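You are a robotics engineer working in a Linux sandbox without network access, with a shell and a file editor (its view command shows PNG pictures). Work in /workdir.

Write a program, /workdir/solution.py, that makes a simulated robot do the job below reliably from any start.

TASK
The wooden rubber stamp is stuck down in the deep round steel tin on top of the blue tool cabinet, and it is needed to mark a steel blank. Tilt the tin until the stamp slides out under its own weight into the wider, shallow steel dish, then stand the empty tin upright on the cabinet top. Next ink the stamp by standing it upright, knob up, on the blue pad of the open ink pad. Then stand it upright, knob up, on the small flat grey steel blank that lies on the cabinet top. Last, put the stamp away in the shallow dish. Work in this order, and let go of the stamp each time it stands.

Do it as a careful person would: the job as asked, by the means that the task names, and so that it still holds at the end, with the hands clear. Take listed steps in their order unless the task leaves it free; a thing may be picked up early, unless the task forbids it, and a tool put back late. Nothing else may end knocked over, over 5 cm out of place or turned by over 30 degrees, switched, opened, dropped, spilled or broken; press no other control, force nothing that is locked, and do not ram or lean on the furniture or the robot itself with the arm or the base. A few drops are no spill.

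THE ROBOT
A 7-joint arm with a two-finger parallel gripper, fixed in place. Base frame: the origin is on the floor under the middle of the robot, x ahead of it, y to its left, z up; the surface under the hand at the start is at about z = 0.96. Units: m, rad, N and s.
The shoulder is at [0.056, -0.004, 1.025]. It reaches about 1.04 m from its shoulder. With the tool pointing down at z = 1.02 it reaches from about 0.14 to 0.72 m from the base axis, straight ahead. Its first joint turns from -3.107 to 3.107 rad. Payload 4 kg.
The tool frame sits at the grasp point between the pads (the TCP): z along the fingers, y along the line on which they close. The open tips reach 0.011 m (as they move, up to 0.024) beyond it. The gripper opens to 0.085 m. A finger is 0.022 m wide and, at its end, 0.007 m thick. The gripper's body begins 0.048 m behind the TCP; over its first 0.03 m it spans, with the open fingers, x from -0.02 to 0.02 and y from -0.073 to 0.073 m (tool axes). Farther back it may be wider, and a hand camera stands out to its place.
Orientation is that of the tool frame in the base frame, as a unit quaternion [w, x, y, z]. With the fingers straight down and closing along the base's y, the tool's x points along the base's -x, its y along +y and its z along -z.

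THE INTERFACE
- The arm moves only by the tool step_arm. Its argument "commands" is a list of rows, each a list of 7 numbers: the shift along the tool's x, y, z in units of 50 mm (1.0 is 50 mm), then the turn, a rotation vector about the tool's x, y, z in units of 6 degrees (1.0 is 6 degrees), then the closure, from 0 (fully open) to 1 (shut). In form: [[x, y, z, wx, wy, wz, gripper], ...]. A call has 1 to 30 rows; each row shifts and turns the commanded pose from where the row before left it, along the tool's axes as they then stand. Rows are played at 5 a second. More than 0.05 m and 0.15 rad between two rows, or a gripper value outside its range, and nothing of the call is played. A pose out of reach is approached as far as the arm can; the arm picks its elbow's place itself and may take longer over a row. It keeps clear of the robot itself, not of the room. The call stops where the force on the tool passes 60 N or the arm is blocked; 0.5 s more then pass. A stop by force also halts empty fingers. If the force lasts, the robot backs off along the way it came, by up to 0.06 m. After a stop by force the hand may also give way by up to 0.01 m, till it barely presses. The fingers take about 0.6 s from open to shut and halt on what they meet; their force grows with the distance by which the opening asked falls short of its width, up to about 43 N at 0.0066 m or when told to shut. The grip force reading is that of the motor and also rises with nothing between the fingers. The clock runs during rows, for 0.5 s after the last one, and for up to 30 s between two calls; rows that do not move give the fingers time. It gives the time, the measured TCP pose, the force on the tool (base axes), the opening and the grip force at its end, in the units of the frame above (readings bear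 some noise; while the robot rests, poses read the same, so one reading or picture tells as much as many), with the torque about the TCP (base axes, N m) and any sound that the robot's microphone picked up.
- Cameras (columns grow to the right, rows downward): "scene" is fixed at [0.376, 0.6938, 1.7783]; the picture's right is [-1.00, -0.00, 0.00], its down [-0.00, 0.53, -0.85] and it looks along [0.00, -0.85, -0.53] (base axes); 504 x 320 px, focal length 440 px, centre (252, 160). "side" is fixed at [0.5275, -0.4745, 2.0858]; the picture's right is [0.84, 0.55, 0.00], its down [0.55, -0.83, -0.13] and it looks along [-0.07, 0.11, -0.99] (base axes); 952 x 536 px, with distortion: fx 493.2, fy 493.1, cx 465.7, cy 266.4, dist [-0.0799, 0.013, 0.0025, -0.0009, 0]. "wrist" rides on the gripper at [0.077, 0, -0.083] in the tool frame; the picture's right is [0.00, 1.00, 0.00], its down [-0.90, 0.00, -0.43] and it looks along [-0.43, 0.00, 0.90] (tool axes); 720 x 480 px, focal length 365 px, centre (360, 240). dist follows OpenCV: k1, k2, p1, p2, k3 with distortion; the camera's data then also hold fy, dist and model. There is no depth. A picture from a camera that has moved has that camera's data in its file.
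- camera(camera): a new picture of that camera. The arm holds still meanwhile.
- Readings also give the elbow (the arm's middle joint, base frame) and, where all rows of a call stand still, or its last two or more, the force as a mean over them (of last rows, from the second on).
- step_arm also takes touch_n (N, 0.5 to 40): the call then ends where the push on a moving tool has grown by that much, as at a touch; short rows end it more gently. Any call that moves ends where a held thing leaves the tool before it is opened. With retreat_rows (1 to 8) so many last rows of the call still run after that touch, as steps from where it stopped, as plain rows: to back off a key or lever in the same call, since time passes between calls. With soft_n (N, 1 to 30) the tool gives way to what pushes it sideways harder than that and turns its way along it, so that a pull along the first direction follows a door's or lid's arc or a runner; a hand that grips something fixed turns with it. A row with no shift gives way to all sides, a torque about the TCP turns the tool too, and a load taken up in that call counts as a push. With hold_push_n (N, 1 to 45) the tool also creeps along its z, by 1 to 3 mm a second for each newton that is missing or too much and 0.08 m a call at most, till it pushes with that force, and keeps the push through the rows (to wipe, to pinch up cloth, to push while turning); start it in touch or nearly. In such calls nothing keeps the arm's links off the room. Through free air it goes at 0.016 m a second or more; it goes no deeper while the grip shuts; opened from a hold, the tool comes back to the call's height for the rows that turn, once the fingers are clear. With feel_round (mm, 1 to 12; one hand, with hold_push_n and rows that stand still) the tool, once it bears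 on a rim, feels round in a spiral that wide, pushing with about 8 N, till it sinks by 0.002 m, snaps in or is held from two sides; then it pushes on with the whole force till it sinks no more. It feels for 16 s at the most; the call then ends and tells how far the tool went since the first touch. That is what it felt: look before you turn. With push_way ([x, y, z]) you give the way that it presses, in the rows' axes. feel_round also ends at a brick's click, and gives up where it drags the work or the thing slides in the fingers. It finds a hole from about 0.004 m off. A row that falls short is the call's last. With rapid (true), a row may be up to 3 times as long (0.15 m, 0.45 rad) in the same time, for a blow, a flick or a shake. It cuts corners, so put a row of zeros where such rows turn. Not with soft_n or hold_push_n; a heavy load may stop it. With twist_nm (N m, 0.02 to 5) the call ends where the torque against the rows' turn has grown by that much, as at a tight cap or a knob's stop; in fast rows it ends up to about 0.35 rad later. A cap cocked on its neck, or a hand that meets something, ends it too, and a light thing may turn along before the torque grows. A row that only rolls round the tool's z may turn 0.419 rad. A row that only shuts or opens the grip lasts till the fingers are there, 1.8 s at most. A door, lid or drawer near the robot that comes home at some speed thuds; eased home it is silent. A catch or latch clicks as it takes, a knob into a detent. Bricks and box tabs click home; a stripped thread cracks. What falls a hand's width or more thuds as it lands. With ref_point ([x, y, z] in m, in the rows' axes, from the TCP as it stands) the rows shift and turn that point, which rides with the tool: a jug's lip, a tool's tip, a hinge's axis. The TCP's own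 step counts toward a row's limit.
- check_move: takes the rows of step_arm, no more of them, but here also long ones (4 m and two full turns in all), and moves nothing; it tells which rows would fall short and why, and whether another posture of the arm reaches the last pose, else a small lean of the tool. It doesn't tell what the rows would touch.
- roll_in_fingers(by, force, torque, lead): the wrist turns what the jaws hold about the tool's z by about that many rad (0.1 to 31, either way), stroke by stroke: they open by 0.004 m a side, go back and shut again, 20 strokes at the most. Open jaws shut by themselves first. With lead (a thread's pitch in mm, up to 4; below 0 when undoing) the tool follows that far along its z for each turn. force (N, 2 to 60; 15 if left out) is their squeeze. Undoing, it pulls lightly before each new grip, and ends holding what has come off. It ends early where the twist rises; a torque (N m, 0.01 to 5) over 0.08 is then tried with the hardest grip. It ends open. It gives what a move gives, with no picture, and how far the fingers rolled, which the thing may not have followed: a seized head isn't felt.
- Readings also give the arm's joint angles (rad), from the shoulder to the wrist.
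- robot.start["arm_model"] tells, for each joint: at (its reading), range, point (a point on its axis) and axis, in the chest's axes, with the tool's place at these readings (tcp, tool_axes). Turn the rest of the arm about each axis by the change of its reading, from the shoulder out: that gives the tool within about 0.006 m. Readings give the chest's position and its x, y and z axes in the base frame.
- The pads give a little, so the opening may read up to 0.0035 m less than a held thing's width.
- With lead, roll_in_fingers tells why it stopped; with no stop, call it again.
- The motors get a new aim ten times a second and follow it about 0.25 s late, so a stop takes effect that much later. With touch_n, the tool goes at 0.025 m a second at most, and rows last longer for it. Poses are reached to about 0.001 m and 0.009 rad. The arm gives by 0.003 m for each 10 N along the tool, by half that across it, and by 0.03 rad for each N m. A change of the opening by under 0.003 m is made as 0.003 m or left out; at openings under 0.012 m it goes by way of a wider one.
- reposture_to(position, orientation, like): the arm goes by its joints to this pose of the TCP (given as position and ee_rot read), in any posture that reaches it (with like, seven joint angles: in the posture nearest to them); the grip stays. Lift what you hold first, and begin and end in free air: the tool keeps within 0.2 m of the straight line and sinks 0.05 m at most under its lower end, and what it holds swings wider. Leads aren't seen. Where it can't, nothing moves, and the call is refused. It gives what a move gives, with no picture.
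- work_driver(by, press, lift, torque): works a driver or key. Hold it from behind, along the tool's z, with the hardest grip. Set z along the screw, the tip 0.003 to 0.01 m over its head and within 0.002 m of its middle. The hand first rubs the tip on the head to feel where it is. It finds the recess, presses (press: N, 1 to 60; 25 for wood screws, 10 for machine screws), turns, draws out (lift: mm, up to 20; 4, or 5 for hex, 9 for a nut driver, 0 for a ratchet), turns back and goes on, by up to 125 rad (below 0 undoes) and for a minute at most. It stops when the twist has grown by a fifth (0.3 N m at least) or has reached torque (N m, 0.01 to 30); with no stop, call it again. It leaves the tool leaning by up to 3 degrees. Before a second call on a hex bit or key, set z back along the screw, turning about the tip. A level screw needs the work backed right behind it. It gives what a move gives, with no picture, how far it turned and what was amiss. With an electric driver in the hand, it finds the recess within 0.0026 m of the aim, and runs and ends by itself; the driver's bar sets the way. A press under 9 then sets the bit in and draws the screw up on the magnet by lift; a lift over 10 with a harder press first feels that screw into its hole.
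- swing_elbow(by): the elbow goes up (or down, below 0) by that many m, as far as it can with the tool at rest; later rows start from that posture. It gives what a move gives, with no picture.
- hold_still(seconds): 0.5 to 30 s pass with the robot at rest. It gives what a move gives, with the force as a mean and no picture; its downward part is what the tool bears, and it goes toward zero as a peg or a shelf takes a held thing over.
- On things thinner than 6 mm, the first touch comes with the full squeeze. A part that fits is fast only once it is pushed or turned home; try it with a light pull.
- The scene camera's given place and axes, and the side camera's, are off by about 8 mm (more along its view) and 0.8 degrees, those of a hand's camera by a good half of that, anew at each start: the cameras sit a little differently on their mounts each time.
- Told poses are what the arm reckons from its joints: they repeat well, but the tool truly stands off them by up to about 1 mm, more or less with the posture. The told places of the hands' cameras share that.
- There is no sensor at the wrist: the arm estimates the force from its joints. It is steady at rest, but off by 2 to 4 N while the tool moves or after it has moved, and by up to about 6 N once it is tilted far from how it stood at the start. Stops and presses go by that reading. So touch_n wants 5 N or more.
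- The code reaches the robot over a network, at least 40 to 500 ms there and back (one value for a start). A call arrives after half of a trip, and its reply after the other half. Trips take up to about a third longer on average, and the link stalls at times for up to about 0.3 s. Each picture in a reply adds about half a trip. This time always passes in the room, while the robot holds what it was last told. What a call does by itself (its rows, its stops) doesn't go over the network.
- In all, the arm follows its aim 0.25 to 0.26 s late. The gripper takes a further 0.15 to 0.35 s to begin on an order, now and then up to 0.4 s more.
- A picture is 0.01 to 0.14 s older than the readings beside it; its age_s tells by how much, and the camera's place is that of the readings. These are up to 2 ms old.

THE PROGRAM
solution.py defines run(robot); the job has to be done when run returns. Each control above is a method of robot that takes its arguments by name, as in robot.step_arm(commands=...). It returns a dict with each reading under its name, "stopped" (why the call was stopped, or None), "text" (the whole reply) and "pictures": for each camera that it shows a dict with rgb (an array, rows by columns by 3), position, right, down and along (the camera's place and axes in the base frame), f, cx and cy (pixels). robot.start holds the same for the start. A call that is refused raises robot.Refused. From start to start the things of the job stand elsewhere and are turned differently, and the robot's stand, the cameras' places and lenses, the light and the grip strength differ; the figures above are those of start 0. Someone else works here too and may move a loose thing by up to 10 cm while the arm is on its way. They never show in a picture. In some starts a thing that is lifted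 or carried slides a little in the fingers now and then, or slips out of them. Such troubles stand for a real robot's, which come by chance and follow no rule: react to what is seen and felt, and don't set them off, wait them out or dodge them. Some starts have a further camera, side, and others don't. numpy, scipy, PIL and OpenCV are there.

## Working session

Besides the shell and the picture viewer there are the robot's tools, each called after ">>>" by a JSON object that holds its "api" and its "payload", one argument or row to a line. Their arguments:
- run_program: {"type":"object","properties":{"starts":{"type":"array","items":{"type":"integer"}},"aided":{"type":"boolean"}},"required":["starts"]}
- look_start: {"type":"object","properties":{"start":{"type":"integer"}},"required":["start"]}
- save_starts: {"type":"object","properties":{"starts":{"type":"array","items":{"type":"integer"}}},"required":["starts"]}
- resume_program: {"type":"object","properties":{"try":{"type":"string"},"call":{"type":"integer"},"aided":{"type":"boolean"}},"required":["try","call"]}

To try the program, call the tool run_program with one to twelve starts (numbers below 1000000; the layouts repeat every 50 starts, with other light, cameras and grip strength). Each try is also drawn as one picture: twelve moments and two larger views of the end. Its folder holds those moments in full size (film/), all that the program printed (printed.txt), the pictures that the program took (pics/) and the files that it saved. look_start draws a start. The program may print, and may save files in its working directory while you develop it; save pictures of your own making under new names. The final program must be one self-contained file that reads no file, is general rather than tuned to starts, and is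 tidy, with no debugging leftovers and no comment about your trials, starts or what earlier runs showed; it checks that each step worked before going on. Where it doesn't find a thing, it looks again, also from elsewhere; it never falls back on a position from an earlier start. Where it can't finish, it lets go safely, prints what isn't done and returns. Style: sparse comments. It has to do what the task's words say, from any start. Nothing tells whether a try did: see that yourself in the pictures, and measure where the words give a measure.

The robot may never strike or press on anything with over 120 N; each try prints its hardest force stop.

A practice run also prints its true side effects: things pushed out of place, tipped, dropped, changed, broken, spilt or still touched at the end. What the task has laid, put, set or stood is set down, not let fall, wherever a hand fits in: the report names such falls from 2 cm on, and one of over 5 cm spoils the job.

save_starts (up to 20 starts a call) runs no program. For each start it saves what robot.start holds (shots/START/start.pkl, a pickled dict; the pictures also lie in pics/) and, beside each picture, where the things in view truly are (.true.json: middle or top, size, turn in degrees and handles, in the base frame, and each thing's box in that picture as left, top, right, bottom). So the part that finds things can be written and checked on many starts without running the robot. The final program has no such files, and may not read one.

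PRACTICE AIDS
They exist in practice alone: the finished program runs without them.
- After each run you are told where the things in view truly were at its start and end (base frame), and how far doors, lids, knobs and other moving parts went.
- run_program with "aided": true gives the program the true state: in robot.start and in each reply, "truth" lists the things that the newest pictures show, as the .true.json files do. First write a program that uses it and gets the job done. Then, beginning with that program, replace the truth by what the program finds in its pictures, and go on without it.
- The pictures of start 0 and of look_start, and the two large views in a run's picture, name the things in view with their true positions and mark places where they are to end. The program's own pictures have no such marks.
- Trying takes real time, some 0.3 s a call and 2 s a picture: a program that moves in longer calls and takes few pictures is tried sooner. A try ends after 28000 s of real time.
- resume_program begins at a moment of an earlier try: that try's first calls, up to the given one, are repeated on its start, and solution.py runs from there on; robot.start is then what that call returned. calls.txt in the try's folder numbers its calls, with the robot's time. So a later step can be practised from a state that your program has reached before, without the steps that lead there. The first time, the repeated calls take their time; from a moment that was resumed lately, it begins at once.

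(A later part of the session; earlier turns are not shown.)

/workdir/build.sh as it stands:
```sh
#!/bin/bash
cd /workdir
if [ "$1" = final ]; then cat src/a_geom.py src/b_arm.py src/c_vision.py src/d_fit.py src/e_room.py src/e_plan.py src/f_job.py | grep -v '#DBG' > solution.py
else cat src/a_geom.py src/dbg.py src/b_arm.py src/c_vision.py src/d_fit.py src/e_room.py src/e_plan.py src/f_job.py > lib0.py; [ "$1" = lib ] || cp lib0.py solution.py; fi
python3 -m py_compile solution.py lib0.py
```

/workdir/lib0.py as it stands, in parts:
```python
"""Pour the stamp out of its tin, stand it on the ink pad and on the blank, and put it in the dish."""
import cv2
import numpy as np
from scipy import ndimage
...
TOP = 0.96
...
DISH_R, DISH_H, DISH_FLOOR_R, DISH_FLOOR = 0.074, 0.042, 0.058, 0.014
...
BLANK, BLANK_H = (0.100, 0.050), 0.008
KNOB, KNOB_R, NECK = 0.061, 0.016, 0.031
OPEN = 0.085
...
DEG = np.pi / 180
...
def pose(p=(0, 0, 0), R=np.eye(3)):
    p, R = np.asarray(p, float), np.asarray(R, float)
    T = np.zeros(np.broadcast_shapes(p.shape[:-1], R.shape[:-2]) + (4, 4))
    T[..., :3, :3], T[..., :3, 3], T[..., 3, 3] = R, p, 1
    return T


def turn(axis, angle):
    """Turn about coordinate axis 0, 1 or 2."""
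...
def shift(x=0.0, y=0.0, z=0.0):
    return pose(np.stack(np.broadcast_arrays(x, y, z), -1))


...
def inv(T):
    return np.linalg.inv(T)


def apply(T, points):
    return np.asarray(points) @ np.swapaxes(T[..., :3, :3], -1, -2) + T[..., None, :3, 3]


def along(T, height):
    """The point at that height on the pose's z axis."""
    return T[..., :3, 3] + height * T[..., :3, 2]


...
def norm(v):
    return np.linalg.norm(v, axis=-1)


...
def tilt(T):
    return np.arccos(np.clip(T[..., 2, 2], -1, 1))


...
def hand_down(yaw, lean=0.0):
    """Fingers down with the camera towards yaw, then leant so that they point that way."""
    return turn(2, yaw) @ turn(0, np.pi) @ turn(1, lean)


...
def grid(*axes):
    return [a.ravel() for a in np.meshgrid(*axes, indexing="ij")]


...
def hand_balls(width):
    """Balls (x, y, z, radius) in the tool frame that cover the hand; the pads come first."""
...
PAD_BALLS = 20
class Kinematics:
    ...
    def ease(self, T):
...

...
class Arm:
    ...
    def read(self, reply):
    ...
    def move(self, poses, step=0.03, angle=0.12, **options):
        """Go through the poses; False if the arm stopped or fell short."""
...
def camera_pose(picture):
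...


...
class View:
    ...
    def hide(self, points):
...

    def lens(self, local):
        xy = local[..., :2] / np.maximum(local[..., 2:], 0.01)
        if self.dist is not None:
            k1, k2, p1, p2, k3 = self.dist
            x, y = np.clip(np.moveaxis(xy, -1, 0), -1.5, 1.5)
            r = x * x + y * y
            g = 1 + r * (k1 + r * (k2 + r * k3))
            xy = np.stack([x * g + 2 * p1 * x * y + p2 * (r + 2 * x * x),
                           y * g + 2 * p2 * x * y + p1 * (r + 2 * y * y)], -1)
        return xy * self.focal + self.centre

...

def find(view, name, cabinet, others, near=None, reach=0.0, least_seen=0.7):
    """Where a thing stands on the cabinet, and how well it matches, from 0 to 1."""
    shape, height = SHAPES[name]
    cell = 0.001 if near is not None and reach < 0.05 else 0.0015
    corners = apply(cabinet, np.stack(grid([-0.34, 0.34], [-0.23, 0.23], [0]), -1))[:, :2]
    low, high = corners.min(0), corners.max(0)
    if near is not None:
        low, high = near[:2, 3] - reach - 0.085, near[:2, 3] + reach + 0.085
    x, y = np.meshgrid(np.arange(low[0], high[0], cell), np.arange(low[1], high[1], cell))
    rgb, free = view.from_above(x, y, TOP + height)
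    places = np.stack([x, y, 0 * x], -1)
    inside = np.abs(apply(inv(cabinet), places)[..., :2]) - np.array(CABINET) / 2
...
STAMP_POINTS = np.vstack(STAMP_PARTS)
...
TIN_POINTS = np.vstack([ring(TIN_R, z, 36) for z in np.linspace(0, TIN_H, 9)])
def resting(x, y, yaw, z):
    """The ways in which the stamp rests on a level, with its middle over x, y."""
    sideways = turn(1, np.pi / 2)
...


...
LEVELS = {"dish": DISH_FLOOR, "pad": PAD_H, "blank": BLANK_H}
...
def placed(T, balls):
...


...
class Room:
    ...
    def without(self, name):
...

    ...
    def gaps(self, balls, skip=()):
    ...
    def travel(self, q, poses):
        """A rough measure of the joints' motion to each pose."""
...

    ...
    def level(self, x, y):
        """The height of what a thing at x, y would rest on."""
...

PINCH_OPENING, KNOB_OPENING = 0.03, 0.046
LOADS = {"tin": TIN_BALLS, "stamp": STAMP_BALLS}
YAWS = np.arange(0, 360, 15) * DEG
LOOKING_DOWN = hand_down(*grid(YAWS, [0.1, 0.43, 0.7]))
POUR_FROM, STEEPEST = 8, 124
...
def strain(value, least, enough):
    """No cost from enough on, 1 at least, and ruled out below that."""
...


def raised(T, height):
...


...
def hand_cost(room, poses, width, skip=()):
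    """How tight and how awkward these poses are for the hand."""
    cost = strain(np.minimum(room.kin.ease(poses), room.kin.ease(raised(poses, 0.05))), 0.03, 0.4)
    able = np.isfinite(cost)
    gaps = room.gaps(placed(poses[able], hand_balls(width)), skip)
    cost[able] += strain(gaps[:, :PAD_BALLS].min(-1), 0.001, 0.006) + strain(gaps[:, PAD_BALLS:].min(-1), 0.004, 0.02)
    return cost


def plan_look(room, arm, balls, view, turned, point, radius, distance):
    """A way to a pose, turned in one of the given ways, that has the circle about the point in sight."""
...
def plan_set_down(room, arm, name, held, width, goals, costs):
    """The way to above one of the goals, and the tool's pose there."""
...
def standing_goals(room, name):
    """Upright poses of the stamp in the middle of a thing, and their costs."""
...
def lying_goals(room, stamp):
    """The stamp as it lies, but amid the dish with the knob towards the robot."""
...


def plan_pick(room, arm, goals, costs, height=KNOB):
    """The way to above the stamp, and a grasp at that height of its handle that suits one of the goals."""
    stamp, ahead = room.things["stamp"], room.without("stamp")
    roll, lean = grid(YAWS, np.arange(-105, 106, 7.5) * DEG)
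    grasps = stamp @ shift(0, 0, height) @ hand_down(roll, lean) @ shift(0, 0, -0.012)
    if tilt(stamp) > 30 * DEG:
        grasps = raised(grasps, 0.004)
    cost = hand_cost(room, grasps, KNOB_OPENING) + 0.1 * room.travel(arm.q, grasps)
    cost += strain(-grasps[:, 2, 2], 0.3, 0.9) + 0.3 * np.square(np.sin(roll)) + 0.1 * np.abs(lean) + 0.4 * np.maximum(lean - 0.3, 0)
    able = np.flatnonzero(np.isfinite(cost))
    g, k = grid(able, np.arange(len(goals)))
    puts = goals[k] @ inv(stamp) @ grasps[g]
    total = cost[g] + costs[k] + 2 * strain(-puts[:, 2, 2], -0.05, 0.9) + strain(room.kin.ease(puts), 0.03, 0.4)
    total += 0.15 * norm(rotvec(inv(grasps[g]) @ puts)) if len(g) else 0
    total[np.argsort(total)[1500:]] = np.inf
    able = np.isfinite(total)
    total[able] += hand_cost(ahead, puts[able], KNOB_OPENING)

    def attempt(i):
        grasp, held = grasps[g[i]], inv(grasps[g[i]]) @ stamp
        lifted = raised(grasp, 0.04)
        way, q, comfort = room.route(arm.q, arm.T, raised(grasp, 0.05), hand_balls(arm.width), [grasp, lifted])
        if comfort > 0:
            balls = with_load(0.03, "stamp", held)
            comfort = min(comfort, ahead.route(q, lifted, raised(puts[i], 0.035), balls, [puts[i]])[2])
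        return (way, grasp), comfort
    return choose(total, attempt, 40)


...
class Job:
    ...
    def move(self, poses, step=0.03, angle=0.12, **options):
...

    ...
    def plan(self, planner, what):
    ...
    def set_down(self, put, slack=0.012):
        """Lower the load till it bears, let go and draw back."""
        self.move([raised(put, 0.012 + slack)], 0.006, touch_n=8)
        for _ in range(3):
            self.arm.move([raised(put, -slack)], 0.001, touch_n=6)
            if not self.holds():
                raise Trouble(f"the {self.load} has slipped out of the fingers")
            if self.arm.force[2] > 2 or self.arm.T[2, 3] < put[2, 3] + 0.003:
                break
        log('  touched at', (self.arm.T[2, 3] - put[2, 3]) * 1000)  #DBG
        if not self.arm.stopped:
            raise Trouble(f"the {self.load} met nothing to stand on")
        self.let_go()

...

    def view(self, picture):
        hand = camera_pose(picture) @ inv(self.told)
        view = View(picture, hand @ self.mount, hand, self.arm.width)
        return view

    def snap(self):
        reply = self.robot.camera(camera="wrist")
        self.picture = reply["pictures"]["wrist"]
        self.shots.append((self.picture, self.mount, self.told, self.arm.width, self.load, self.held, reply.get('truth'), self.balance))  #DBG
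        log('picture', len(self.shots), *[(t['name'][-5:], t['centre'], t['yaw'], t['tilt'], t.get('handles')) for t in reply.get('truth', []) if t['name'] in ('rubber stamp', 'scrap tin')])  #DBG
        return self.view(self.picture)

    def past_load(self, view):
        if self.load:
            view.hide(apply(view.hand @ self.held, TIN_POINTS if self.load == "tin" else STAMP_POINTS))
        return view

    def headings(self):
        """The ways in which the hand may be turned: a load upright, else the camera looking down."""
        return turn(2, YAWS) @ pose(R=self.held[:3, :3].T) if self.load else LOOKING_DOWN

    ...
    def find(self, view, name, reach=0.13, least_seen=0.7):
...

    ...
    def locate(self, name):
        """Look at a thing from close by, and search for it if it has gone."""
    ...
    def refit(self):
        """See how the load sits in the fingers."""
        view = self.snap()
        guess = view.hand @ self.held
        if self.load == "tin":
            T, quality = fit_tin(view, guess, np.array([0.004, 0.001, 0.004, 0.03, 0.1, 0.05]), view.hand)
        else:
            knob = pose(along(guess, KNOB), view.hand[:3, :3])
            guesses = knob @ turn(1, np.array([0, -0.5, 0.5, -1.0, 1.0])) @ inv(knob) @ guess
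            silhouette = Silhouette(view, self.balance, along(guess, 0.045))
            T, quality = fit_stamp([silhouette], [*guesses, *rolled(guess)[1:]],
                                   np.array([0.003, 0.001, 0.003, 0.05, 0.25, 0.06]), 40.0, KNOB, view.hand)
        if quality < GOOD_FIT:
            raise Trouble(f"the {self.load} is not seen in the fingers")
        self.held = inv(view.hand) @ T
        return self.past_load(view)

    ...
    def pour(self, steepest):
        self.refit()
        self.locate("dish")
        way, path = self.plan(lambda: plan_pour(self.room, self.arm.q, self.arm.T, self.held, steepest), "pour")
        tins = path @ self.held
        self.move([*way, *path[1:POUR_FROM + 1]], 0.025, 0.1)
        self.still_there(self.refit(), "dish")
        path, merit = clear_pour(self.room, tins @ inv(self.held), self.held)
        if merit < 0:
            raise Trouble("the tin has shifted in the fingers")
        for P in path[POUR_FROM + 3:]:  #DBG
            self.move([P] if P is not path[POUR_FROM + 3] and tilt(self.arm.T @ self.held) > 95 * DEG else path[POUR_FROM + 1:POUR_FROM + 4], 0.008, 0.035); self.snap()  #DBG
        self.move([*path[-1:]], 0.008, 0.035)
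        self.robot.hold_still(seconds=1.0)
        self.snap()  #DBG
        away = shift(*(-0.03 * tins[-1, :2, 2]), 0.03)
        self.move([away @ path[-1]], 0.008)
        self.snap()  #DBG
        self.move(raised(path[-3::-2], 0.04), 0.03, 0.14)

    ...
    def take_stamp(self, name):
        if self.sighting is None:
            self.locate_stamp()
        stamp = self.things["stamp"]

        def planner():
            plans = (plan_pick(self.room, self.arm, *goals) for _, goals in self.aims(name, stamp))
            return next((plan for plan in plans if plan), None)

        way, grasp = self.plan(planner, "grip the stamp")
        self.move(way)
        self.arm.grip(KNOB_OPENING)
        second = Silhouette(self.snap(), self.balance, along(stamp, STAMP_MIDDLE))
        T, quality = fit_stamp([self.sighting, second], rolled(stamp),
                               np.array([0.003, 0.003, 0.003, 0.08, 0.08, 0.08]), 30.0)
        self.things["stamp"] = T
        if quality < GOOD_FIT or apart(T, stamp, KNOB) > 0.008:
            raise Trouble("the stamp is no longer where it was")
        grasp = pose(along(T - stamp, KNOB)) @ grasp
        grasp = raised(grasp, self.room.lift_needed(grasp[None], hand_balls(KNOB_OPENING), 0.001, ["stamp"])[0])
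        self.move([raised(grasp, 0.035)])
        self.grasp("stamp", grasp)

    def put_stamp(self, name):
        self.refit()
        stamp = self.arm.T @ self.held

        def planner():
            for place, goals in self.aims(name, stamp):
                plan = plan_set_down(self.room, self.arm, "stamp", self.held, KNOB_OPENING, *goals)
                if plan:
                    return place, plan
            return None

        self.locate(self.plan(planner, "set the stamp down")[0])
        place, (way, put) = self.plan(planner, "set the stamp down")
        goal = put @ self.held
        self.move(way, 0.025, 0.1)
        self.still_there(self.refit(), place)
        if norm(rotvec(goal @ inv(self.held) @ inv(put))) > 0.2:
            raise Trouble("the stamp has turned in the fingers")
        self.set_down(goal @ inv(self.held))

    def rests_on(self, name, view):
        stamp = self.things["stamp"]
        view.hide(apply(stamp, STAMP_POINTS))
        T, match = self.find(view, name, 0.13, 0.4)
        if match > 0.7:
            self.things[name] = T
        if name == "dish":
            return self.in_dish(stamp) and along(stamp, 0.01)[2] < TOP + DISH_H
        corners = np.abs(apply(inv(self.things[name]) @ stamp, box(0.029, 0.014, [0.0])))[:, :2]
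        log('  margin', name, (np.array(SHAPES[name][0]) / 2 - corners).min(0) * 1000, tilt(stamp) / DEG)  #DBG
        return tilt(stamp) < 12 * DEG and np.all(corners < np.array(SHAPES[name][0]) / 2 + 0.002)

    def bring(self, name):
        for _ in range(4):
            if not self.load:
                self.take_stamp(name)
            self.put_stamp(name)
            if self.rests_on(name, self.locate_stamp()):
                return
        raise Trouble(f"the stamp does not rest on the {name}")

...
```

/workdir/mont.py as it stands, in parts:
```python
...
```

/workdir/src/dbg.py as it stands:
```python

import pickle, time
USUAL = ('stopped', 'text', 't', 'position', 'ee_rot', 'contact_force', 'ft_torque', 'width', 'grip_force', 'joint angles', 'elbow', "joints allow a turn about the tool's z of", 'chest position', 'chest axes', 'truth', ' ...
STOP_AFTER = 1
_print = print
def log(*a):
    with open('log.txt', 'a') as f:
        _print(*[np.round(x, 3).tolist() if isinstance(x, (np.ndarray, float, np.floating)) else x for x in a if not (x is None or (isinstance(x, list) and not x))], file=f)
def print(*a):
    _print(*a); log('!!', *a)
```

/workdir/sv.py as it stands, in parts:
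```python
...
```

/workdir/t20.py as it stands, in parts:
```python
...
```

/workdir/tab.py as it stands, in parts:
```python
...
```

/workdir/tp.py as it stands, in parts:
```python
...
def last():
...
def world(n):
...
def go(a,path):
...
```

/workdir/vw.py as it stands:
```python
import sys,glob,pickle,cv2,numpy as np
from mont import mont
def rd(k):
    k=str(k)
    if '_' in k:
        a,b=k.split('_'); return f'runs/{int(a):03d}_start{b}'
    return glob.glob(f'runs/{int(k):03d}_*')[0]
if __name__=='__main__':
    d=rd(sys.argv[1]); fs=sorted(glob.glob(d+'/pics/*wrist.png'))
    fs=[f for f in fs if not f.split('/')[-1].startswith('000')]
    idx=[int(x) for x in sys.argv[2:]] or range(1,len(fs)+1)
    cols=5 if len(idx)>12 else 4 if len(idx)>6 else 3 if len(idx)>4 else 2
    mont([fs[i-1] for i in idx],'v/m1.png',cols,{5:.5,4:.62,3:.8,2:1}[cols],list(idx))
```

>>> {"api": "run_program", "payload": {
  "starts": [0,1,3,7],
  "aided": true
}}

```text
start 0: the program ran to its end; ended at 93 s after 46 calls; force stops 0; side effects: scrap tin is still touched; picture: runs/011_start0/film.png
truly, at the start (base frame, m): scrap tin middle [0.55, -0.268, 0.997], turned -90.0 degrees; steel parts dish middle [0.509, -0.46, 0.981], turned -95.0 degrees; tool cabinet top top [0.476, -0.42, 0.96], turned -90.0 degrees; rubber stamp middle [0.55, -0.268, 1.003], turned -90.0 degrees; ink pad middle [0.348, -0.536, 0.968], turned 1.0 degrees; short steel blank middle [0.38, -0.257, 0.964], turned -77.0 degrees; top tool cabinet drawer middle [0.377, -0.42, 0.872], slid to 0.0 (shut 0.0, open 0.375)
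truly, at the end (base frame, m): scrap tin middle [0.582, -0.312, 1.023], turned -83.0 degrees; steel parts dish middle [0.509, -0.46, 0.981], turned -95.0 degrees; tool cabinet top top [0.476, -0.42, 0.96], turned -90.0 degrees; rubber stamp middle [0.524, -0.457, 0.99], turned -86.0 degrees; ink pad middle [0.348, -0.536, 0.968], turned 1.0 degrees; short steel blank middle [0.38, -0.257, 0.964], turned -77.0 degrees; top tool cabinet drawer middle [0.377, -0.42, 0.872], slid to 0.0 (shut 0.0, open 0.375); masking tape middle [0.61, -0.618, 0.972], turned -90.0 degrees; second tool cabinet drawer middle [0.377, -0.42, 0.779], slid to 0.0 (shut 0.0, open 0.375); third tool cabinet drawer middle [0.377, -0.42, 0.685], slid to 0.0 (shut 0.0, open 0.375)
truly, parts that move: top tool cabinet drawer slides from 0 (shut) to 375 (open) mm: 0 at the start, 0 to 0 on the way, 0 at the end; second tool cabinet drawer slides from 0 (shut) to 375 (open) mm: 0 at the start, 0 to 0 on the way, 0 at the end; third tool cabinet drawer slides from 0 (shut) to 375 (open) mm: 0 at the start, 0 to 0 on the way, 0 at the end
Done.

start 1: the program ran to its end; ended at 99 s after 45 calls; force stops 0; side effects: scrap tin is still touched; picture: runs/011_start1/film.png
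truly, at the start (base frame, m): scrap tin middle [0.6, -0.1, 0.997], turned -90.0 degrees; steel parts dish middle [0.59, -0.25, 0.981], turned -90.0 degrees; tool cabinet top top [0.526, -0.32, 0.96], turned -90.0 degrees; rubber stamp middle [0.6, -0.1, 1.003], turned -90.0 degrees; ink pad middle [0.436, -0.559, 0.968], turned 119.0 degrees; short steel blank middle [0.422, -0.195, 0.964], turned -136.0 degrees; top tool cabinet drawer middle [0.427, -0.32, 0.872], slid to 0.0 (shut 0.0, open 0.375)
truly, at the end (base frame, m): scrap tin middle [0.626, -0.058, 1.096], turned -76.0 degrees; steel parts dish middle [0.59, -0.25, 0.981], turned -90.0 degrees; tool cabinet top top [0.526, -0.32, 0.96], turned -90.0 degrees; rubber stamp middle [0.599, -0.255, 0.99], turned -80.0 degrees; ink pad middle [0.436, -0.559, 0.968], turned 119.0 degrees; short steel blank middle [0.422, -0.195, 0.964], turned -136.0 degrees; top tool cabinet drawer middle [0.427, -0.32, 0.872], slid to 0.0 (shut 0.0, open 0.375); masking tape middle [0.66, -0.45, 0.972], turned -90.0 degrees
truly, parts that move: top tool cabinet drawer slides from 0 (shut) to 375 (open) mm: 0 at the start, 0 to 0 on the way, 0 at the end; second tool cabinet drawer slides from 0 (shut) to 375 (open) mm: 0 at the start, 0 to 0 on the way, 0 at the end; third tool cabinet drawer slides from 0 (shut) to 375 (open) mm: 0 at the start, 0 to 0 on the way, 0 at the end
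Done.

start 3: the program ran to its end; ended at 88 s after 45 calls; force stops 0; side effects: scrap tin is still touched; picture: runs/011_start3/film.png
truly, at the start (base frame, m): scrap tin middle [0.6, -0.215, 0.997], turned -90.0 degrees; steel parts dish middle [0.59, -0.365, 0.981], turned -90.0 degrees; tool cabinet top top [0.526, -0.37, 0.96], turned -90.0 degrees; rubber stamp middle [0.6, -0.215, 1.003], turned -90.0 degrees; ink pad middle [0.497, -0.572, 0.968], turned 139.0 degrees; short steel blank middle [0.36, -0.131, 0.964], turned -28.0 degrees; top tool cabinet drawer middle [0.427, -0.37, 0.872], slid to 0.0 (shut 0.0, open 0.375)
truly, at the end (base frame, m): scrap tin middle [0.63, -0.172, 1.106], turned -64.0 degrees; steel parts dish middle [0.59, -0.365, 0.981], turned -90.0 degrees; tool cabinet top top [0.526, -0.37, 0.96], turned -90.0 degrees; rubber stamp middle [0.605, -0.369, 0.99], turned -113.0 degrees; ink pad middle [0.497, -0.572, 0.968], turned 139.0 degrees; short steel blank middle [0.36, -0.131, 0.964], turned -28.0 degrees; top tool cabinet drawer middle [0.427, -0.37, 0.872], slid to 0.0 (shut 0.0, open 0.375); masking tape middle [0.66, -0.565, 0.972], turned -90.0 degrees
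truly, parts that move: top tool cabinet drawer slides from 0 (shut) to 375 (open) mm: 0 at the start, 0 to 0 on the way, 0 at the end
Done.

start 7: the program ran to its end; ended at 74 s after 45 calls; force stops 0; side effects: scrap tin is still touched; picture: runs/011_start7/film.png
truly, at the start (base frame, m): scrap tin middle [0.55, -0.157, 0.997], turned -90.0 degrees; steel parts dish middle [0.508, -0.317, 0.981], turned -17.0 degrees; tool cabinet top top [0.476, -0.42, 0.96], turned -90.0 degrees; rubber stamp middle [0.55, -0.157, 1.003], turned -90.0 degrees; ink pad middle [0.417, -0.56, 0.968], turned -148.0 degrees; short steel blank middle [0.352, -0.33, 0.964], turned -76.0 degrees
truly, at the end (base frame, m): scrap tin middle [0.62, -0.201, 1.049], turned -93.0 degrees; steel parts dish middle [0.508, -0.317, 0.981], turned -17.0 degrees; tool cabinet top top [0.476, -0.42, 0.96], turned -90.0 degrees; rubber stamp middle [0.518, -0.326, 0.99], turned -91.0 degrees; ink pad middle [0.417, -0.56, 0.968], turned -148.0 degrees; short steel blank middle [0.352, -0.33, 0.964], turned -76.0 degrees; masking tape middle [0.61, -0.507, 0.972], turned -90.0 degrees; top tool cabinet drawer middle [0.377, -0.42, 0.872], slid to 0.0 (shut 0.0, open 0.375)
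truly, parts that move: top tool cabinet drawer slides from 0 (shut) to 375 (open) mm: 0 at the start, 0 to 0 on the way, 0 at the end
Done.
```

```bash
cd /workdir; export OMP_NUM_THREADS=1 OPENBLAS_NUM_THREADS=1; python3 t20.py 11_0 11_1 11_3 11_7 | grep -v 'tin tilt 0'; python3 vw.py 11_0 7 9 10 11 12 13 16 17
```

```text
== 11_0
7 tin tilt 80 81 lip [-27, -7, 58] centre [-64, 4, 77] knob [-42, 4, 77] tilt 92
8 tin tilt 101 99 lip [-28, -3, 41] centre [-54, 6, 70] knob [-34, 8, 63] tilt 110
9 tin tilt 106 104 lip [-28, -5, 36] centre [-43, 2, 65] knob [-25, -1, 55] tilt 118
10 tin tilt 111 109 lip [-27, -4, 32] centre [-40, 3, 61] knob [-22, 0, 50] tilt 123
11 tin tilt 116 114 lip [-28, -4, 28] centre [15, -12, 33] knob [28, -29, 29] tilt 101
12 tin tilt 118 116 lip [-34, -4, 29] centre [15, -12, 33] knob [28, -28, 29] tilt 100
13 tin tilt 119 117 lip [-42, -4, 31] centre [11, -11, 30] knob [24, -29, 30] tilt 89
14 tin tilt 121 119 lip [-47, -4, 33] centre [11, -11, 30] knob [23, -29, 30] tilt 89
15 tin tilt 122 120 lip [-53, -4, 37] centre [11, -11, 30] knob [24, -29, 30] tilt 89
16 tin tilt 124 122 lip [-60, -4, 41] centre [11, -11, 30] knob [23, -29, 30] tilt 89
17 tin tilt 124 122 lip [-60, -4, 41] centre [11, -11, 30] knob [23, -29, 30] tilt 89
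18 tin tilt 124 122 lip [-86, -4, 70] centre [11, -11, 30] knob [23, -29, 30] tilt 89
== 11_1
7 tin tilt 80 80 lip [-27, -6, 59] centre [-58, 1, 79] knob [-36, 1, 78] tilt 91
8 tin tilt 101 100 lip [-27, -2, 42] centre [-49, 5, 73] knob [-29, 6, 64] tilt 112
9 tin tilt 106 105 lip [-27, 0, 37] centre [-46, 7, 69] knob [-27, 7, 59] tilt 117
10 tin tilt 111 110 lip [-27, -1, 33] centre [-11, -3, 45] knob [2, -11, 30] tilt 135
11 tin tilt 116 115 lip [-27, -2, 28] centre [-8, -7, 44] knob [6, -16, 30] tilt 128
12 tin tilt 118 117 lip [-32, -2, 29] centre [-7, -7, 43] knob [7, -17, 30] tilt 127
13 tin tilt 120 119 lip [-40, -1, 32] centre [3, -10, 35] knob [18, -25, 29] tilt 105
14 tin tilt 120 119 lip [-46, -2, 35] centre [3, -10, 34] knob [18, -26, 29] tilt 104
15 tin tilt 123 122 lip [-52, -1, 38] centre [0, -11, 30] knob [16, -27, 30] tilt 89
16 tin tilt 124 123 lip [-59, 0, 42] centre [1, -10, 30] knob [16, -27, 30] tilt 89
17 tin tilt 124 123 lip [-59, -1, 42] centre [1, -10, 30] knob [16, -27, 30] tilt 89
18 tin tilt 124 123 lip [-85, -1, 71] centre [1, -10, 30] knob [16, -27, 30] tilt 89
== 11_3
7 tin tilt 80 79 lip [-24, -8, 59] centre [-58, 4, 79] knob [-35, 5, 79] tilt 90
8 tin tilt 101 100 lip [-27, -4, 40] centre [-52, 8, 71] knob [-31, 10, 63] tilt 111
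9 tin tilt 106 105 lip [-26, -5, 37] centre [12, -18, 35] knob [16, -39, 29] tilt 105
10 tin tilt 111 110 lip [-25, -4, 33] centre [11, -18, 34] knob [15, -39, 29] tilt 104
11 tin tilt 116 115 lip [-26, -4, 28] centre [10, -18, 34] knob [14, -38, 29] tilt 101
12 tin tilt 117 117 lip [-32, -4, 29] centre [9, -17, 33] knob [13, -38, 29] tilt 101
13 tin tilt 119 118 lip [-39, -4, 32] centre [5, -15, 30] knob [9, -36, 30] tilt 89
14 tin tilt 121 120 lip [-46, -4, 34] centre [5, -15, 30] knob [9, -36, 30] tilt 89
15 tin tilt 123 122 lip [-52, -5, 39] centre [5, -15, 30] knob [9, -36, 30] tilt 89
16 tin tilt 123 123 lip [-58, -5, 40] centre [5, -15, 30] knob [9, -36, 30] tilt 89
17 tin tilt 124 123 lip [-58, -4, 42] centre [5, -15, 30] knob [9, -36, 30] tilt 89
18 tin tilt 124 123 lip [-82, -4, 71] centre [5, -15, 30] knob [9, -36, 30] tilt 89
== 11_7
7 tin tilt 80 79 lip [-29, -5, 59] centre [-61, 8, 78] knob [-38, 8, 78] tilt 90
8 tin tilt 101 100 lip [-29, -1, 41] centre [-52, 11, 71] knob [-32, 12, 63] tilt 111
9 tin tilt 106 105 lip [-29, -1, 37] centre [-28, 3, 58] knob [-11, -2, 46] tilt 124
10 tin tilt 110 109 lip [-28, -1, 33] centre [-17, 1, 46] knob [-4, -6, 30] tilt 136
11 tin tilt 116 115 lip [-30, 0, 29] centre [-15, -1, 44] knob [-1, -9, 30] tilt 131
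12 tin tilt 117 116 lip [-35, -1, 30] centre [-16, -1, 44] knob [-1, -11, 30] tilt 130
13 tin tilt 119 118 lip [-41, -1, 32] centre [-15, -1, 44] knob [-1, -10, 30] tilt 129
14 tin tilt 121 120 lip [-48, -1, 35] centre [5, -12, 34] knob [21, -27, 29] tilt 102
15 tin tilt 122 121 lip [-55, -1, 39] centre [2, -13, 30] knob [19, -28, 30] tilt 89
16 tin tilt 124 123 lip [-61, -1, 41] centre [2, -13, 30] knob [19, -28, 30] tilt 89
17 tin tilt 124 123 lip [-61, -1, 41] centre [2, -13, 30] knob [19, -27, 30] tilt 89
18 tin tilt 124 122 lip [-87, -1, 71] centre [2, -13, 30] knob [19, -28, 30] tilt 89
```

View /workdir/v/m1.png

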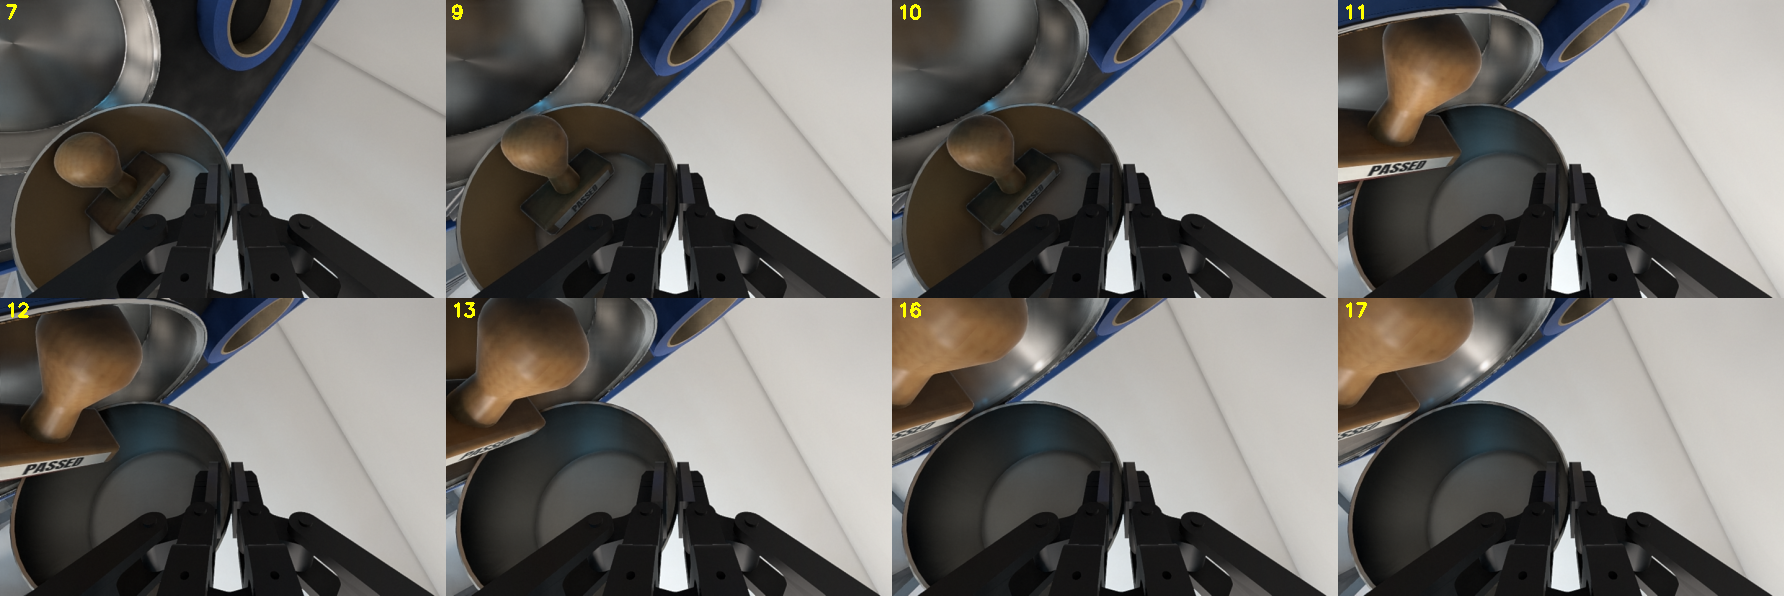

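```bash
cd /workdir; export OMP_NUM_THREADS=1 OPENBLAS_NUM_THREADS=1; cat > ed.py <<'E'
def sub(f,a,b):
    f='src/'+f+'.py'; s=open(f).read(); assert s.count(a)==1,(f,a,s.count(a)); open(f,'w').write(s.replace(a,b))
def between(f,a,b,new):
    f='src/'+f+'.py'; s=open(f).read(); assert s.count(a)==1,(f,a,s.count(a)); i=s.index(a); j=s.index(b,i+len(a)) if b else len(s); open(f,'w').write(s[:i]+new+s[j:])
E
python3 - <<'E'
from ed import *
sub('f_job','''        for P in path[POUR_FROM + 3:]:  #DBG
            self.move([P] if P is not path[POUR_FROM + 3] and tilt(self.arm.T @ self.held) > 95 * DEG else path[POUR_FROM + 1:POUR_FROM + 4], 0.008, 0.035); self.snap()  #DBG
        self.move([*path[-1:]], 0.008, 0.035)
''','''        self.move(path[POUR_FROM + 1:], 0.008, 0.035)
''')
sub('dbg','STOP_AFTER = 1','STOP_AFTER = 9')
sub('a_geom','KNOB, KNOB_R, NECK = 0.061, 0.016, 0.031','KNOB, KNOB_R, NECK = 0.061, 0.0155, 0.033')
sub('e_plan','PINCH_OPENING, KNOB_OPENING = 0.03, 0.046','PINCH_OPENING, KNOB_OPENING = 0.03, 0.043')
sub('e_plan','strain(gaps[:, :PAD_BALLS].min(-1), 0.001, 0.006)','strain(gaps[:, :PAD_BALLS].min(-1), 0.0, 0.005)')
between('e_plan','def plan_pick(','    able = np.flatnonzero','''def stamp_grasps(stamp, height):
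    """Tool poses on the handle at that height, and their costs."""
    lying = tilt(stamp) > 30 * DEG
    leans = np.arange(-105, 106, 7.5) if height == KNOB else np.array([-97, -90, -83, 83, 90, 97])
    roll, lean, lower, rise = grid(YAWS, leans * DEG, [0, 0.005] if lying and height == KNOB else [0],
                                   [0.002, 0.006] if lying else [0])
    grasps = raised(stamp @ shift(0, 0, height - lower) @ hand_down(roll, lean) @ shift(0, 0, -0.012), rise)
    cost = strain(-grasps[:, 2, 2], 0.3, 0.9) + 80 * lower + 60 * rise
    return grasps, cost + 0.3 * np.square(np.sin(roll)) + 0.1 * np.abs(lean) + 0.4 * np.maximum(lean - 0.3, 0)


def plan_pick(room, arm, height, goals, costs):
    """The way to above the stamp, and a grasp at that height of its handle that suits one of the goals."""
    stamp, ahead = room.things["stamp"], room.without("stamp")
    grasps, cost = stamp_grasps(stamp, height)
    cost += hand_cost(room, grasps, KNOB_OPENING) + 0.1 * room.travel(arm.q, grasps)
''')
E
./build.sh lib; cat > tq.py <<'E'
from tp import *
def rand_pose(room,rng,where):
    for _ in range(2000):
        kind=rng.choice([1,2],p=[.85,.15])
        if where=='dish':
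            d=room.things['dish'][:3,3]; r=rng.uniform(0,0.035); a=rng.uniform(0,7)
            x,y=d[0]+r*np.cos(a),d[1]+r*np.sin(a); z=TOP+DISH_FLOOR
        else:
            x,y=(room.cabinet@[rng.uniform(-.3,.3),rng.uniform(-.2,.05),0,1])[:2]; z=TOP
        S=resting(x,y,rng.uniform(0,7),z)[kind]
        P=apply(S,STAMP_POINTS)
        g=room.gaps(np.c_[P+[0,0,.004],0*P[:,0]]).min()
        if g>-0.001 and room.level(x,y)==z and (where=='dish' or room.gaps(np.array([[x,y,TOP+.012,0]])).min()>0.005): return S,kind
def sim2(args):
    n,where=args
    a,room,view=world(n); rng=np.random.default_rng(n)
    tin=room.things['tin']; S,kind=rand_pose(room,rng,where); room.things['stamp']=S
    out=f'{n} {where} k{kind} r{1000*norm((along(S,KNOB)-room.things["dish"][:3,3])[:2]):.0f}'
    name='pad' if where=='dish' else 'blank'
    for k in range(4):
        S=room.things['stamp']
        way=plan_look(room,a,hand_balls(OPEN),view,LOOKING_DOWN,along(S,.035),.07,.21)
        if way is not None: go(a,way)
        aims=[standing_goals(room,name),standing_goals(room,'dish'),lying_goals(room,S)]
        t0=time.time()
        for j,(h,goals) in enumerate([(KNOB,g) for g in aims]+[(NECK,aims[2])]):
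            p=plan_pick(room,a,h,*goals); 
            if p: break
        out+=f' | {j}'+last()+f'{time.time()-t0:.0f}s'
        if p is None: return out+' FAIL'
        way,grasp=p; go(a,[*way,grasp,raised(grasp,.04)]); held=inv(grasp)@room.things.pop('stamp')
        for kind,goals in enumerate(aims):
            p=plan_set_down(room,a,'stamp',held,KNOB_OPENING,*goals)
            if p: break
        if p is None: return out+' SETFAIL'
        put=p[1]; out+=f' {180-tilt(grasp)/DEG:.0f}>{180-tilt(put)/DEG:.0f} s{kind}'
        go(a,[*p[0],p[1],raised(p[1],.06)]); room.things['stamp']=put@held
        if kind==0: return out
    return out+' LOOP'
if __name__=='__main__':
    from multiprocessing import Pool
    ns=[int(x) for x in sys.argv[2:]] or range(50)
    with Pool(2) as P:
        for o in P.imap(sim2,[(n,sys.argv[1]) for n in ns]): print(o,flush=True)
E
python3 tq.py dish > tq_dish.txt; python3 tq.py mat > tq_mat.txt; cat tq_dish.txt;  grep -v '| 0.*s0$' tq_mat.txt;  grep '|.*|' tq_mat.txt
```

```text
Traceback (most recent call last):
  File "/workdir/tq.py", line 44, in <module>
    for o in P.imap(sim2,[(n,sys.argv[1]) for n in ns]): print(o,flush=True)
                                                         ~~~~~^^^^^^^^^^^^^^
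TypeError: print() got an unexpected keyword argument 'flush'
Traceback (most recent call last):
  File "/workdir/tq.py", line 44, in <module>
    for o in P.imap(sim2,[(n,sys.argv[1]) for n in ns]): print(o,flush=True)
                                                         ~~~~~^^^^^^^^^^^^^^
TypeError: print() got an unexpected keyword argument 'flush'
```

```bash
cd /workdir; export OMP_NUM_THREADS=1 OPENBLAS_NUM_THREADS=1; sed -i 's/^def print(\*a):/def print(*a, **k):/; s/    _print(\*a); log/    _print(*a, **k); log/' src/dbg.py; ./build.sh lib; time python3 tq.py dish > tq_dish.txt; python3 tq.py mat > tq_mat.txt; cat tq_dish.txt;  grep -v '| 0.*s0$' tq_mat.txt;  grep '|.*|' tq_mat.txt
```

```text
0 dish k1 r35 | 0[18/3 c0.21 k3.7]1s 17>82 s0
1 dish k1 r12 | 0[219/1 c0.53 k2.0]0s 38>52 s0
2 dish k1 r31 | 0[139/1 c0.26 k1.9]0s 22>68 s0
3 dish k1 r28 | 0[14/1 c0.41 k2.9]0s 27>68 s0
4 dish k2 r43 | 0[22/7 c0.11 k4.0]2s 27>82 s0
5 dish k1 r17 | 0[31/10 c0.08 k3.5]2s 17>82 s0
6 dish k1 r38 | 0[115/1 c0.26 k2.3]0s 30>60 s0
7 dish k1 r42 | 0[226/1 c0.33 k2.4]0s 30>60 s0
8 dish k2 r38 | 0[45/1 c0.50 k3.3]0s 38>68 s0
9 dish k2 r30 | 2[120/3 c0.17 k2.1]0s 0>0 s2 | 0[175/1 c0.45 k2.3]0s 38>68 s0
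10 dish k2 r26 | 0[57/1 c0.47 k3.0]0s 40>68 s0
11 dish k1 r20 | 2[130/1 c0.33 k1.6]4s 15>15 s2 | 0[132/1 c0.55 k1.9]0s 30>60 s0
12 dish k1 r21 | 0[85/1 c0.37 k2.3]0s 27>68 s0
13 dish k1 r12 | 0[382/1 c0.39 k1.6]0s 30>60 s0
14 dish k1 r34 | 2[4/3 c0.30 k2.7]1s 21>21 s2 | 0[52/10 c0.07 k3.5]3s 27>68 s0
15 dish k1 r22 | 0[212/1 c0.42 k1.6]0s 30>60 s0
16 dish k1 r27 | 0[242/1 c0.48 k1.9]0s 22>68 s0
17 dish k1 r28 | 0[195/1 c0.21 k2.4]0s 30>60 s0
18 dish k1 r39 | 0[28/11 c0.05 k3.4]2s 27>68 s0
19 dish k1 r45 | 0[10/2 c0.19 k4.4]1s 17>82 s0
20 dish k1 r12 | 0[521/1 c0.32 k1.6]0s 30>60 s0
21 dish k2 r29 | 0[63/4 c0.18 k2.7]1s 38>68 s0
22 dish k1 r22 | 0[156/1 c0.25 k2.3]0s 15>75 s0
23 dish k1 r48 | 2[20/10 c0.07 k3.6]7s 21>21 s2 | 0[66/2 c0.19 k3.0]1s 27>68 s0
24 dish k1 r39 | 0[175/1 c0.29 k2.4]0s 30>60 s0
25 dish k1 r26 | 0[106/1 c0.55 k2.0]0s 30>60 s0
26 dish k1 r26 | 3[12/2 c0.19 k2.7]4s 17>17 s2 | 0[58/1 c0.26 k2.9]0s 27>68 s0
27 dish k1 r30 | 0[254/1 c0.60 k2.0]0s 30>60 s0
28 dish k2 r47 | 2[12/11 c0.06 k4.3]3s 30>30 s2 | 0[96/1 c0.39 k2.4]0s 38>67 s0
29 dish k1 r28 | 0[304/1 c0.30 k2.3]0s 30>60 s0
30 dish k1 r13 | 0[325/1 c0.29 k1.8]0s 30>60 s0
31 dish k2 r26 | 0[132/1 c0.36 k2.3]0s 38>68 s0
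32 dish k1 r45 | 0[97/1 c0.45 k2.7]0s 30>60 s0
33 dish k1 r31 | 0[191/1 c0.33 k2.2]0s 30>60 s0
34 dish k1 r30 | 0[152/1 c0.43 k2.0]0s 30>60 s0
35 dish k1 r42 | 0[154/4 c0.25 k2.5]1s 15>75 s0
36 dish k1 r13 | 0[418/1 c0.42 k1.7]0s 30>60 s0
37 dish k1 r42 | 0[8/6 c0.14 k5.0]1s 21>75 s0
38 dish k1 r34 | 0[237/1 c0.28 k2.3]0s 22>68 s0
39 dish k1 r37 | 0[206/1 c0.54 k2.6]0s 27>68 s0
40 dish k1 r50 | 2[18/2 c0.28 k3.1]1s 17>17 s2 | 0[147/1 c0.56 k1.6]0s 30>60 s0
41 dish k2 r40 | 1[41/9 c0.09 k3.4]4s 40>67 s1 | 0[1259/1 c0.46 k0.4]0s 0>0 s0
42 dish k1 r35 | 0[10/4 c0.17 k4.7]1s 15>90 s0
43 dish k1 r27 | 0[90/1 c0.22 k2.9]0s 8>82 s0
44 dish k1 r21 | 0[15/5 c0.19 k3.6]1s 17>82 s0
45 dish k1 r44 | 2[12/1 c0.33 k2.8]0s 21>21 s2 | 0[61/5 c0.15 k2.6]1s 30>60 s0
46 dish k2 r23 | 0[133/1 c0.26 k2.4]0s 45>60 s0
47 dish k2 r26 | 2[71/10 c0.07 k2.1]1s 0>0 s2 | 0[156/1 c0.33 k2.4]0s 38>68 s0
48 dish k1 r38 | 0[34/1 c0.22 k3.8]0s 8>82 s0
49 dish k1 r32 | 0[30/1 c0.27 k3.7]0s 27>67 s0
0 mat k1 r221 | 3[0/1 c0.00 kinf]0s FAIL
22 mat k1 r421 | 3[0/1 c0.00 kinf]0s FAIL
49 mat k1 r245 | 3[0/1 c0.00 kinf]0s FAIL
10 mat k2 r149 | 1[24/7 c0.21 k5.2]2s 15>90 s1 | 0[809/1 c0.43 k0.2]0s 15>15 s0
25 mat k1 r97 | 3[60/1 c0.32 k2.7]0s 17>17 s2 | 0[9/10 c0.08 k4.5]1s 45>45 s0
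34 mat k1 r296 | 1[48/1 c0.20 k3.6]0s 0>90 s1 | 0[1463/1 c0.45 k0.4]0s 15>15 s0
41 mat k1 r90 | 3[149/9 c0.09 k1.5]2s 17>17 s2 | 2[749/4 c0.21 k1.1]8s 8>8 s2 | 0[98/1 c0.28 k1.8]0s 30>60 s0
47 mat k1 r125 | 3[12/1 c0.23 k3.5]0s 17>17 s2 | 0[183/1 c0.36 k2.2]0s 30>60 s0
48 mat k1 r372 | 2[56/1 c0.27 k1.6]0s 17>17 s2 | 0[188/1 c0.30 k1.7]0s 30>60 s0
real	0m33.143s
user	1m3.418s
sys	0m0.508s
```

```bash
cd /workdir; export OMP_NUM_THREADS=1 OPENBLAS_NUM_THREADS=1; cat > t24.py <<'E'
from tq import *
for n in (0,22,49):
    a,room,view=world(n); rng=np.random.default_rng(n); S,kind=rand_pose(room,rng,'mat'); room.things['stamp']=S
    loc=inv(room.cabinet)@S
    print(n,'knob',along(loc,KNOB).round(3),'base',loc[:3,3].round(3),'world',along(S,KNOB).round(3),{k:round(norm((T[:3,3]-along(S,KNOB))[:2]),3) for k,T in room.things.items()})
    for h in (KNOB,NECK):
        g,c=stamp_grasps(S,h); ok=np.isfinite(c); g=g[ok]
        gaps=room.gaps(placed(g,hand_balls(KNOB_OPENING))); ease=np.minimum(a.kin.ease(g),a.kin.ease(raised(g,.05)))
        p,b=gaps[:,:20].min(-1),gaps[:,20:].min(-1)
        print('  ',h,len(g),(ease>.03).sum(),(p>0).sum(),(b>.004).sum(),((p>0)&(b>.004)).sum(),((p>0)&(b>.004)&(ease>.03)).sum(),p.max(),b[p>0].max() if (p>0).any() else None)
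E
python3 t24.py
```

```text
0 knob [0.261 0.03  0.016] base [ 0.262 -0.031  0.016] world [ 0.506 -0.681  0.976] {'pad': np.float64(0.191), 'dish': np.float64(0.221), 'tin': np.float64(0.415), 'blank': np.float64(0.442), 'stamp': np.float64(0.061)}
   0.061 816 100 216 180 84 0 0.006370665285493588 0.026956285801270595
   0.033 108 32 36 44 24 0 0.004999999999999966 0.020325316735876654
22 knob [0.303 0.037 0.016] base [ 0.278 -0.019  0.016] world [ 0.513 -0.723  0.976] {'pad': np.float64(0.285), 'dish': np.float64(0.421), 'tin': np.float64(0.572), 'blank': np.float64(0.534), 'stamp': np.float64(0.061)}
   0.061 816 24 60 110 32 0 0.004453822897697177 0.024474381369415613
   0.033 108 12 12 40 12 0 0.004453822897697069 0.013265687724849387
49 knob [-0.208  0.015  0.016] base [-0.266  0.034  0.016] world [ 0.491 -0.162  0.976] {'pad': np.float64(0.307), 'dish': np.float64(0.245), 'tin': np.float64(0.073), 'blank': np.float64(0.149), 'stamp': np.float64(0.061)}
   0.061 816 542 0 20 0 0 -0.0066119220635099014 None
   0.033 108 60 12 16 0 0 0.00044577375537233413 -0.0016623609874706555
```

```bash
cd /workdir; export OMP_NUM_THREADS=1 OPENBLAS_NUM_THREADS=1; python3 - <<'E'
from ed import *
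sub('c_vision','''    def lens(self, local):''','''    def past(self, points):
        """This view without the part that the points cover."""
        view = copy.copy(self)
        view.free = self.free.copy()
        view.hide(points)
        return view

    def lens(self, local):''')
sub('a_geom','import cv2\n','import copy\n\nimport cv2\n')
between('f_job','    def view(self, picture):','    def snap(','''    def view(self, picture):
        hand = camera_pose(picture) @ inv(self.told)
        return View(picture, hand @ self.mount, hand, self.arm.width)

''')
between('f_job','    def past_load(','    def headings(','''    def past_load(self, view):
        if not self.load:
            return view
        return view.past(apply(view.hand @ self.held, TIN_POINTS if self.load == "tin" else STAMP_POINTS))

''')
sub('f_job','''least_seen=0.7):
        return find(''','''least_seen=0.7):
        if name in LEVELS and "stamp" in self.things:
            view = view.past(apply(self.things["stamp"], STAMP_POINTS))
        return find(''')
sub('f_job','''        view.hide(apply(stamp, STAMP_POINTS))
''','')
sub('f_job','''            knob = pose(along(guess, KNOB), view.hand[:3, :3])
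            guesses = knob @ turn(1, np.array([0, -0.5, 0.5, -1.0, 1.0])) @ inv(knob) @ guess
''','''            height = along(inv(self.held), 0.012)[2]
            pivot = pose(along(guess, height), view.hand[:3, :3])
            guesses = pivot @ turn(1, np.array([0, -0.5, 0.5, -1.0, 1.0])) @ inv(pivot) @ guess
''')
sub('f_job','40.0, KNOB, view.hand)','40.0, height, view.hand)')
sub('f_job','''            plans = (plan_pick(self.room, self.arm, *goals) for _, goals in self.aims(name, stamp))
''','''            options = [(KNOB, *goals) for _, goals in self.aims(name, stamp)] + [(NECK, *lying_goals(self.room, stamp))]
            plans = (plan_pick(self.room, self.arm, *option) for option in options)
''')
sub('f_job','''        self.locate(self.plan(planner, "set the stamp down")[0])
''','')
sub('f_job','''        for _ in range(4):
            if not self.load:
''','''        for _ in range(4):
            self.locate(name)
            if not self.load:
''')
sub('f_job','''        if not self.arm.stopped:
''','''        if not self.arm.stopped or self.arm.T[2, 3] < put[2, 3] - 0.0065:
''')
sub('f_job','hand_balls(KNOB_OPENING), 0.001, ["stamp"])[0])','hand_balls(KNOB_OPENING), 0.0, ["stamp"])[0])')
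E
./build.sh; cat > lg.sh <<'E'
#!/bin/bash
# usage: lg.sh RUN_START [from] [to]
d=$(python3 -c "from vw import rd; print(rd('$1'))")
sed 's/ q \[[^]]*\]//; s/ dq [0-9.]*//; s/, None)/)/g; s/\[(.mean force.*//; s/; the commanded.*//' $d/log.txt | sed -n "/${2:-.}/,/${3:-XXXX}/p" | cut -c1-${W:-190}
E
chmod +x lg.sh
```

```text
(no output)
```

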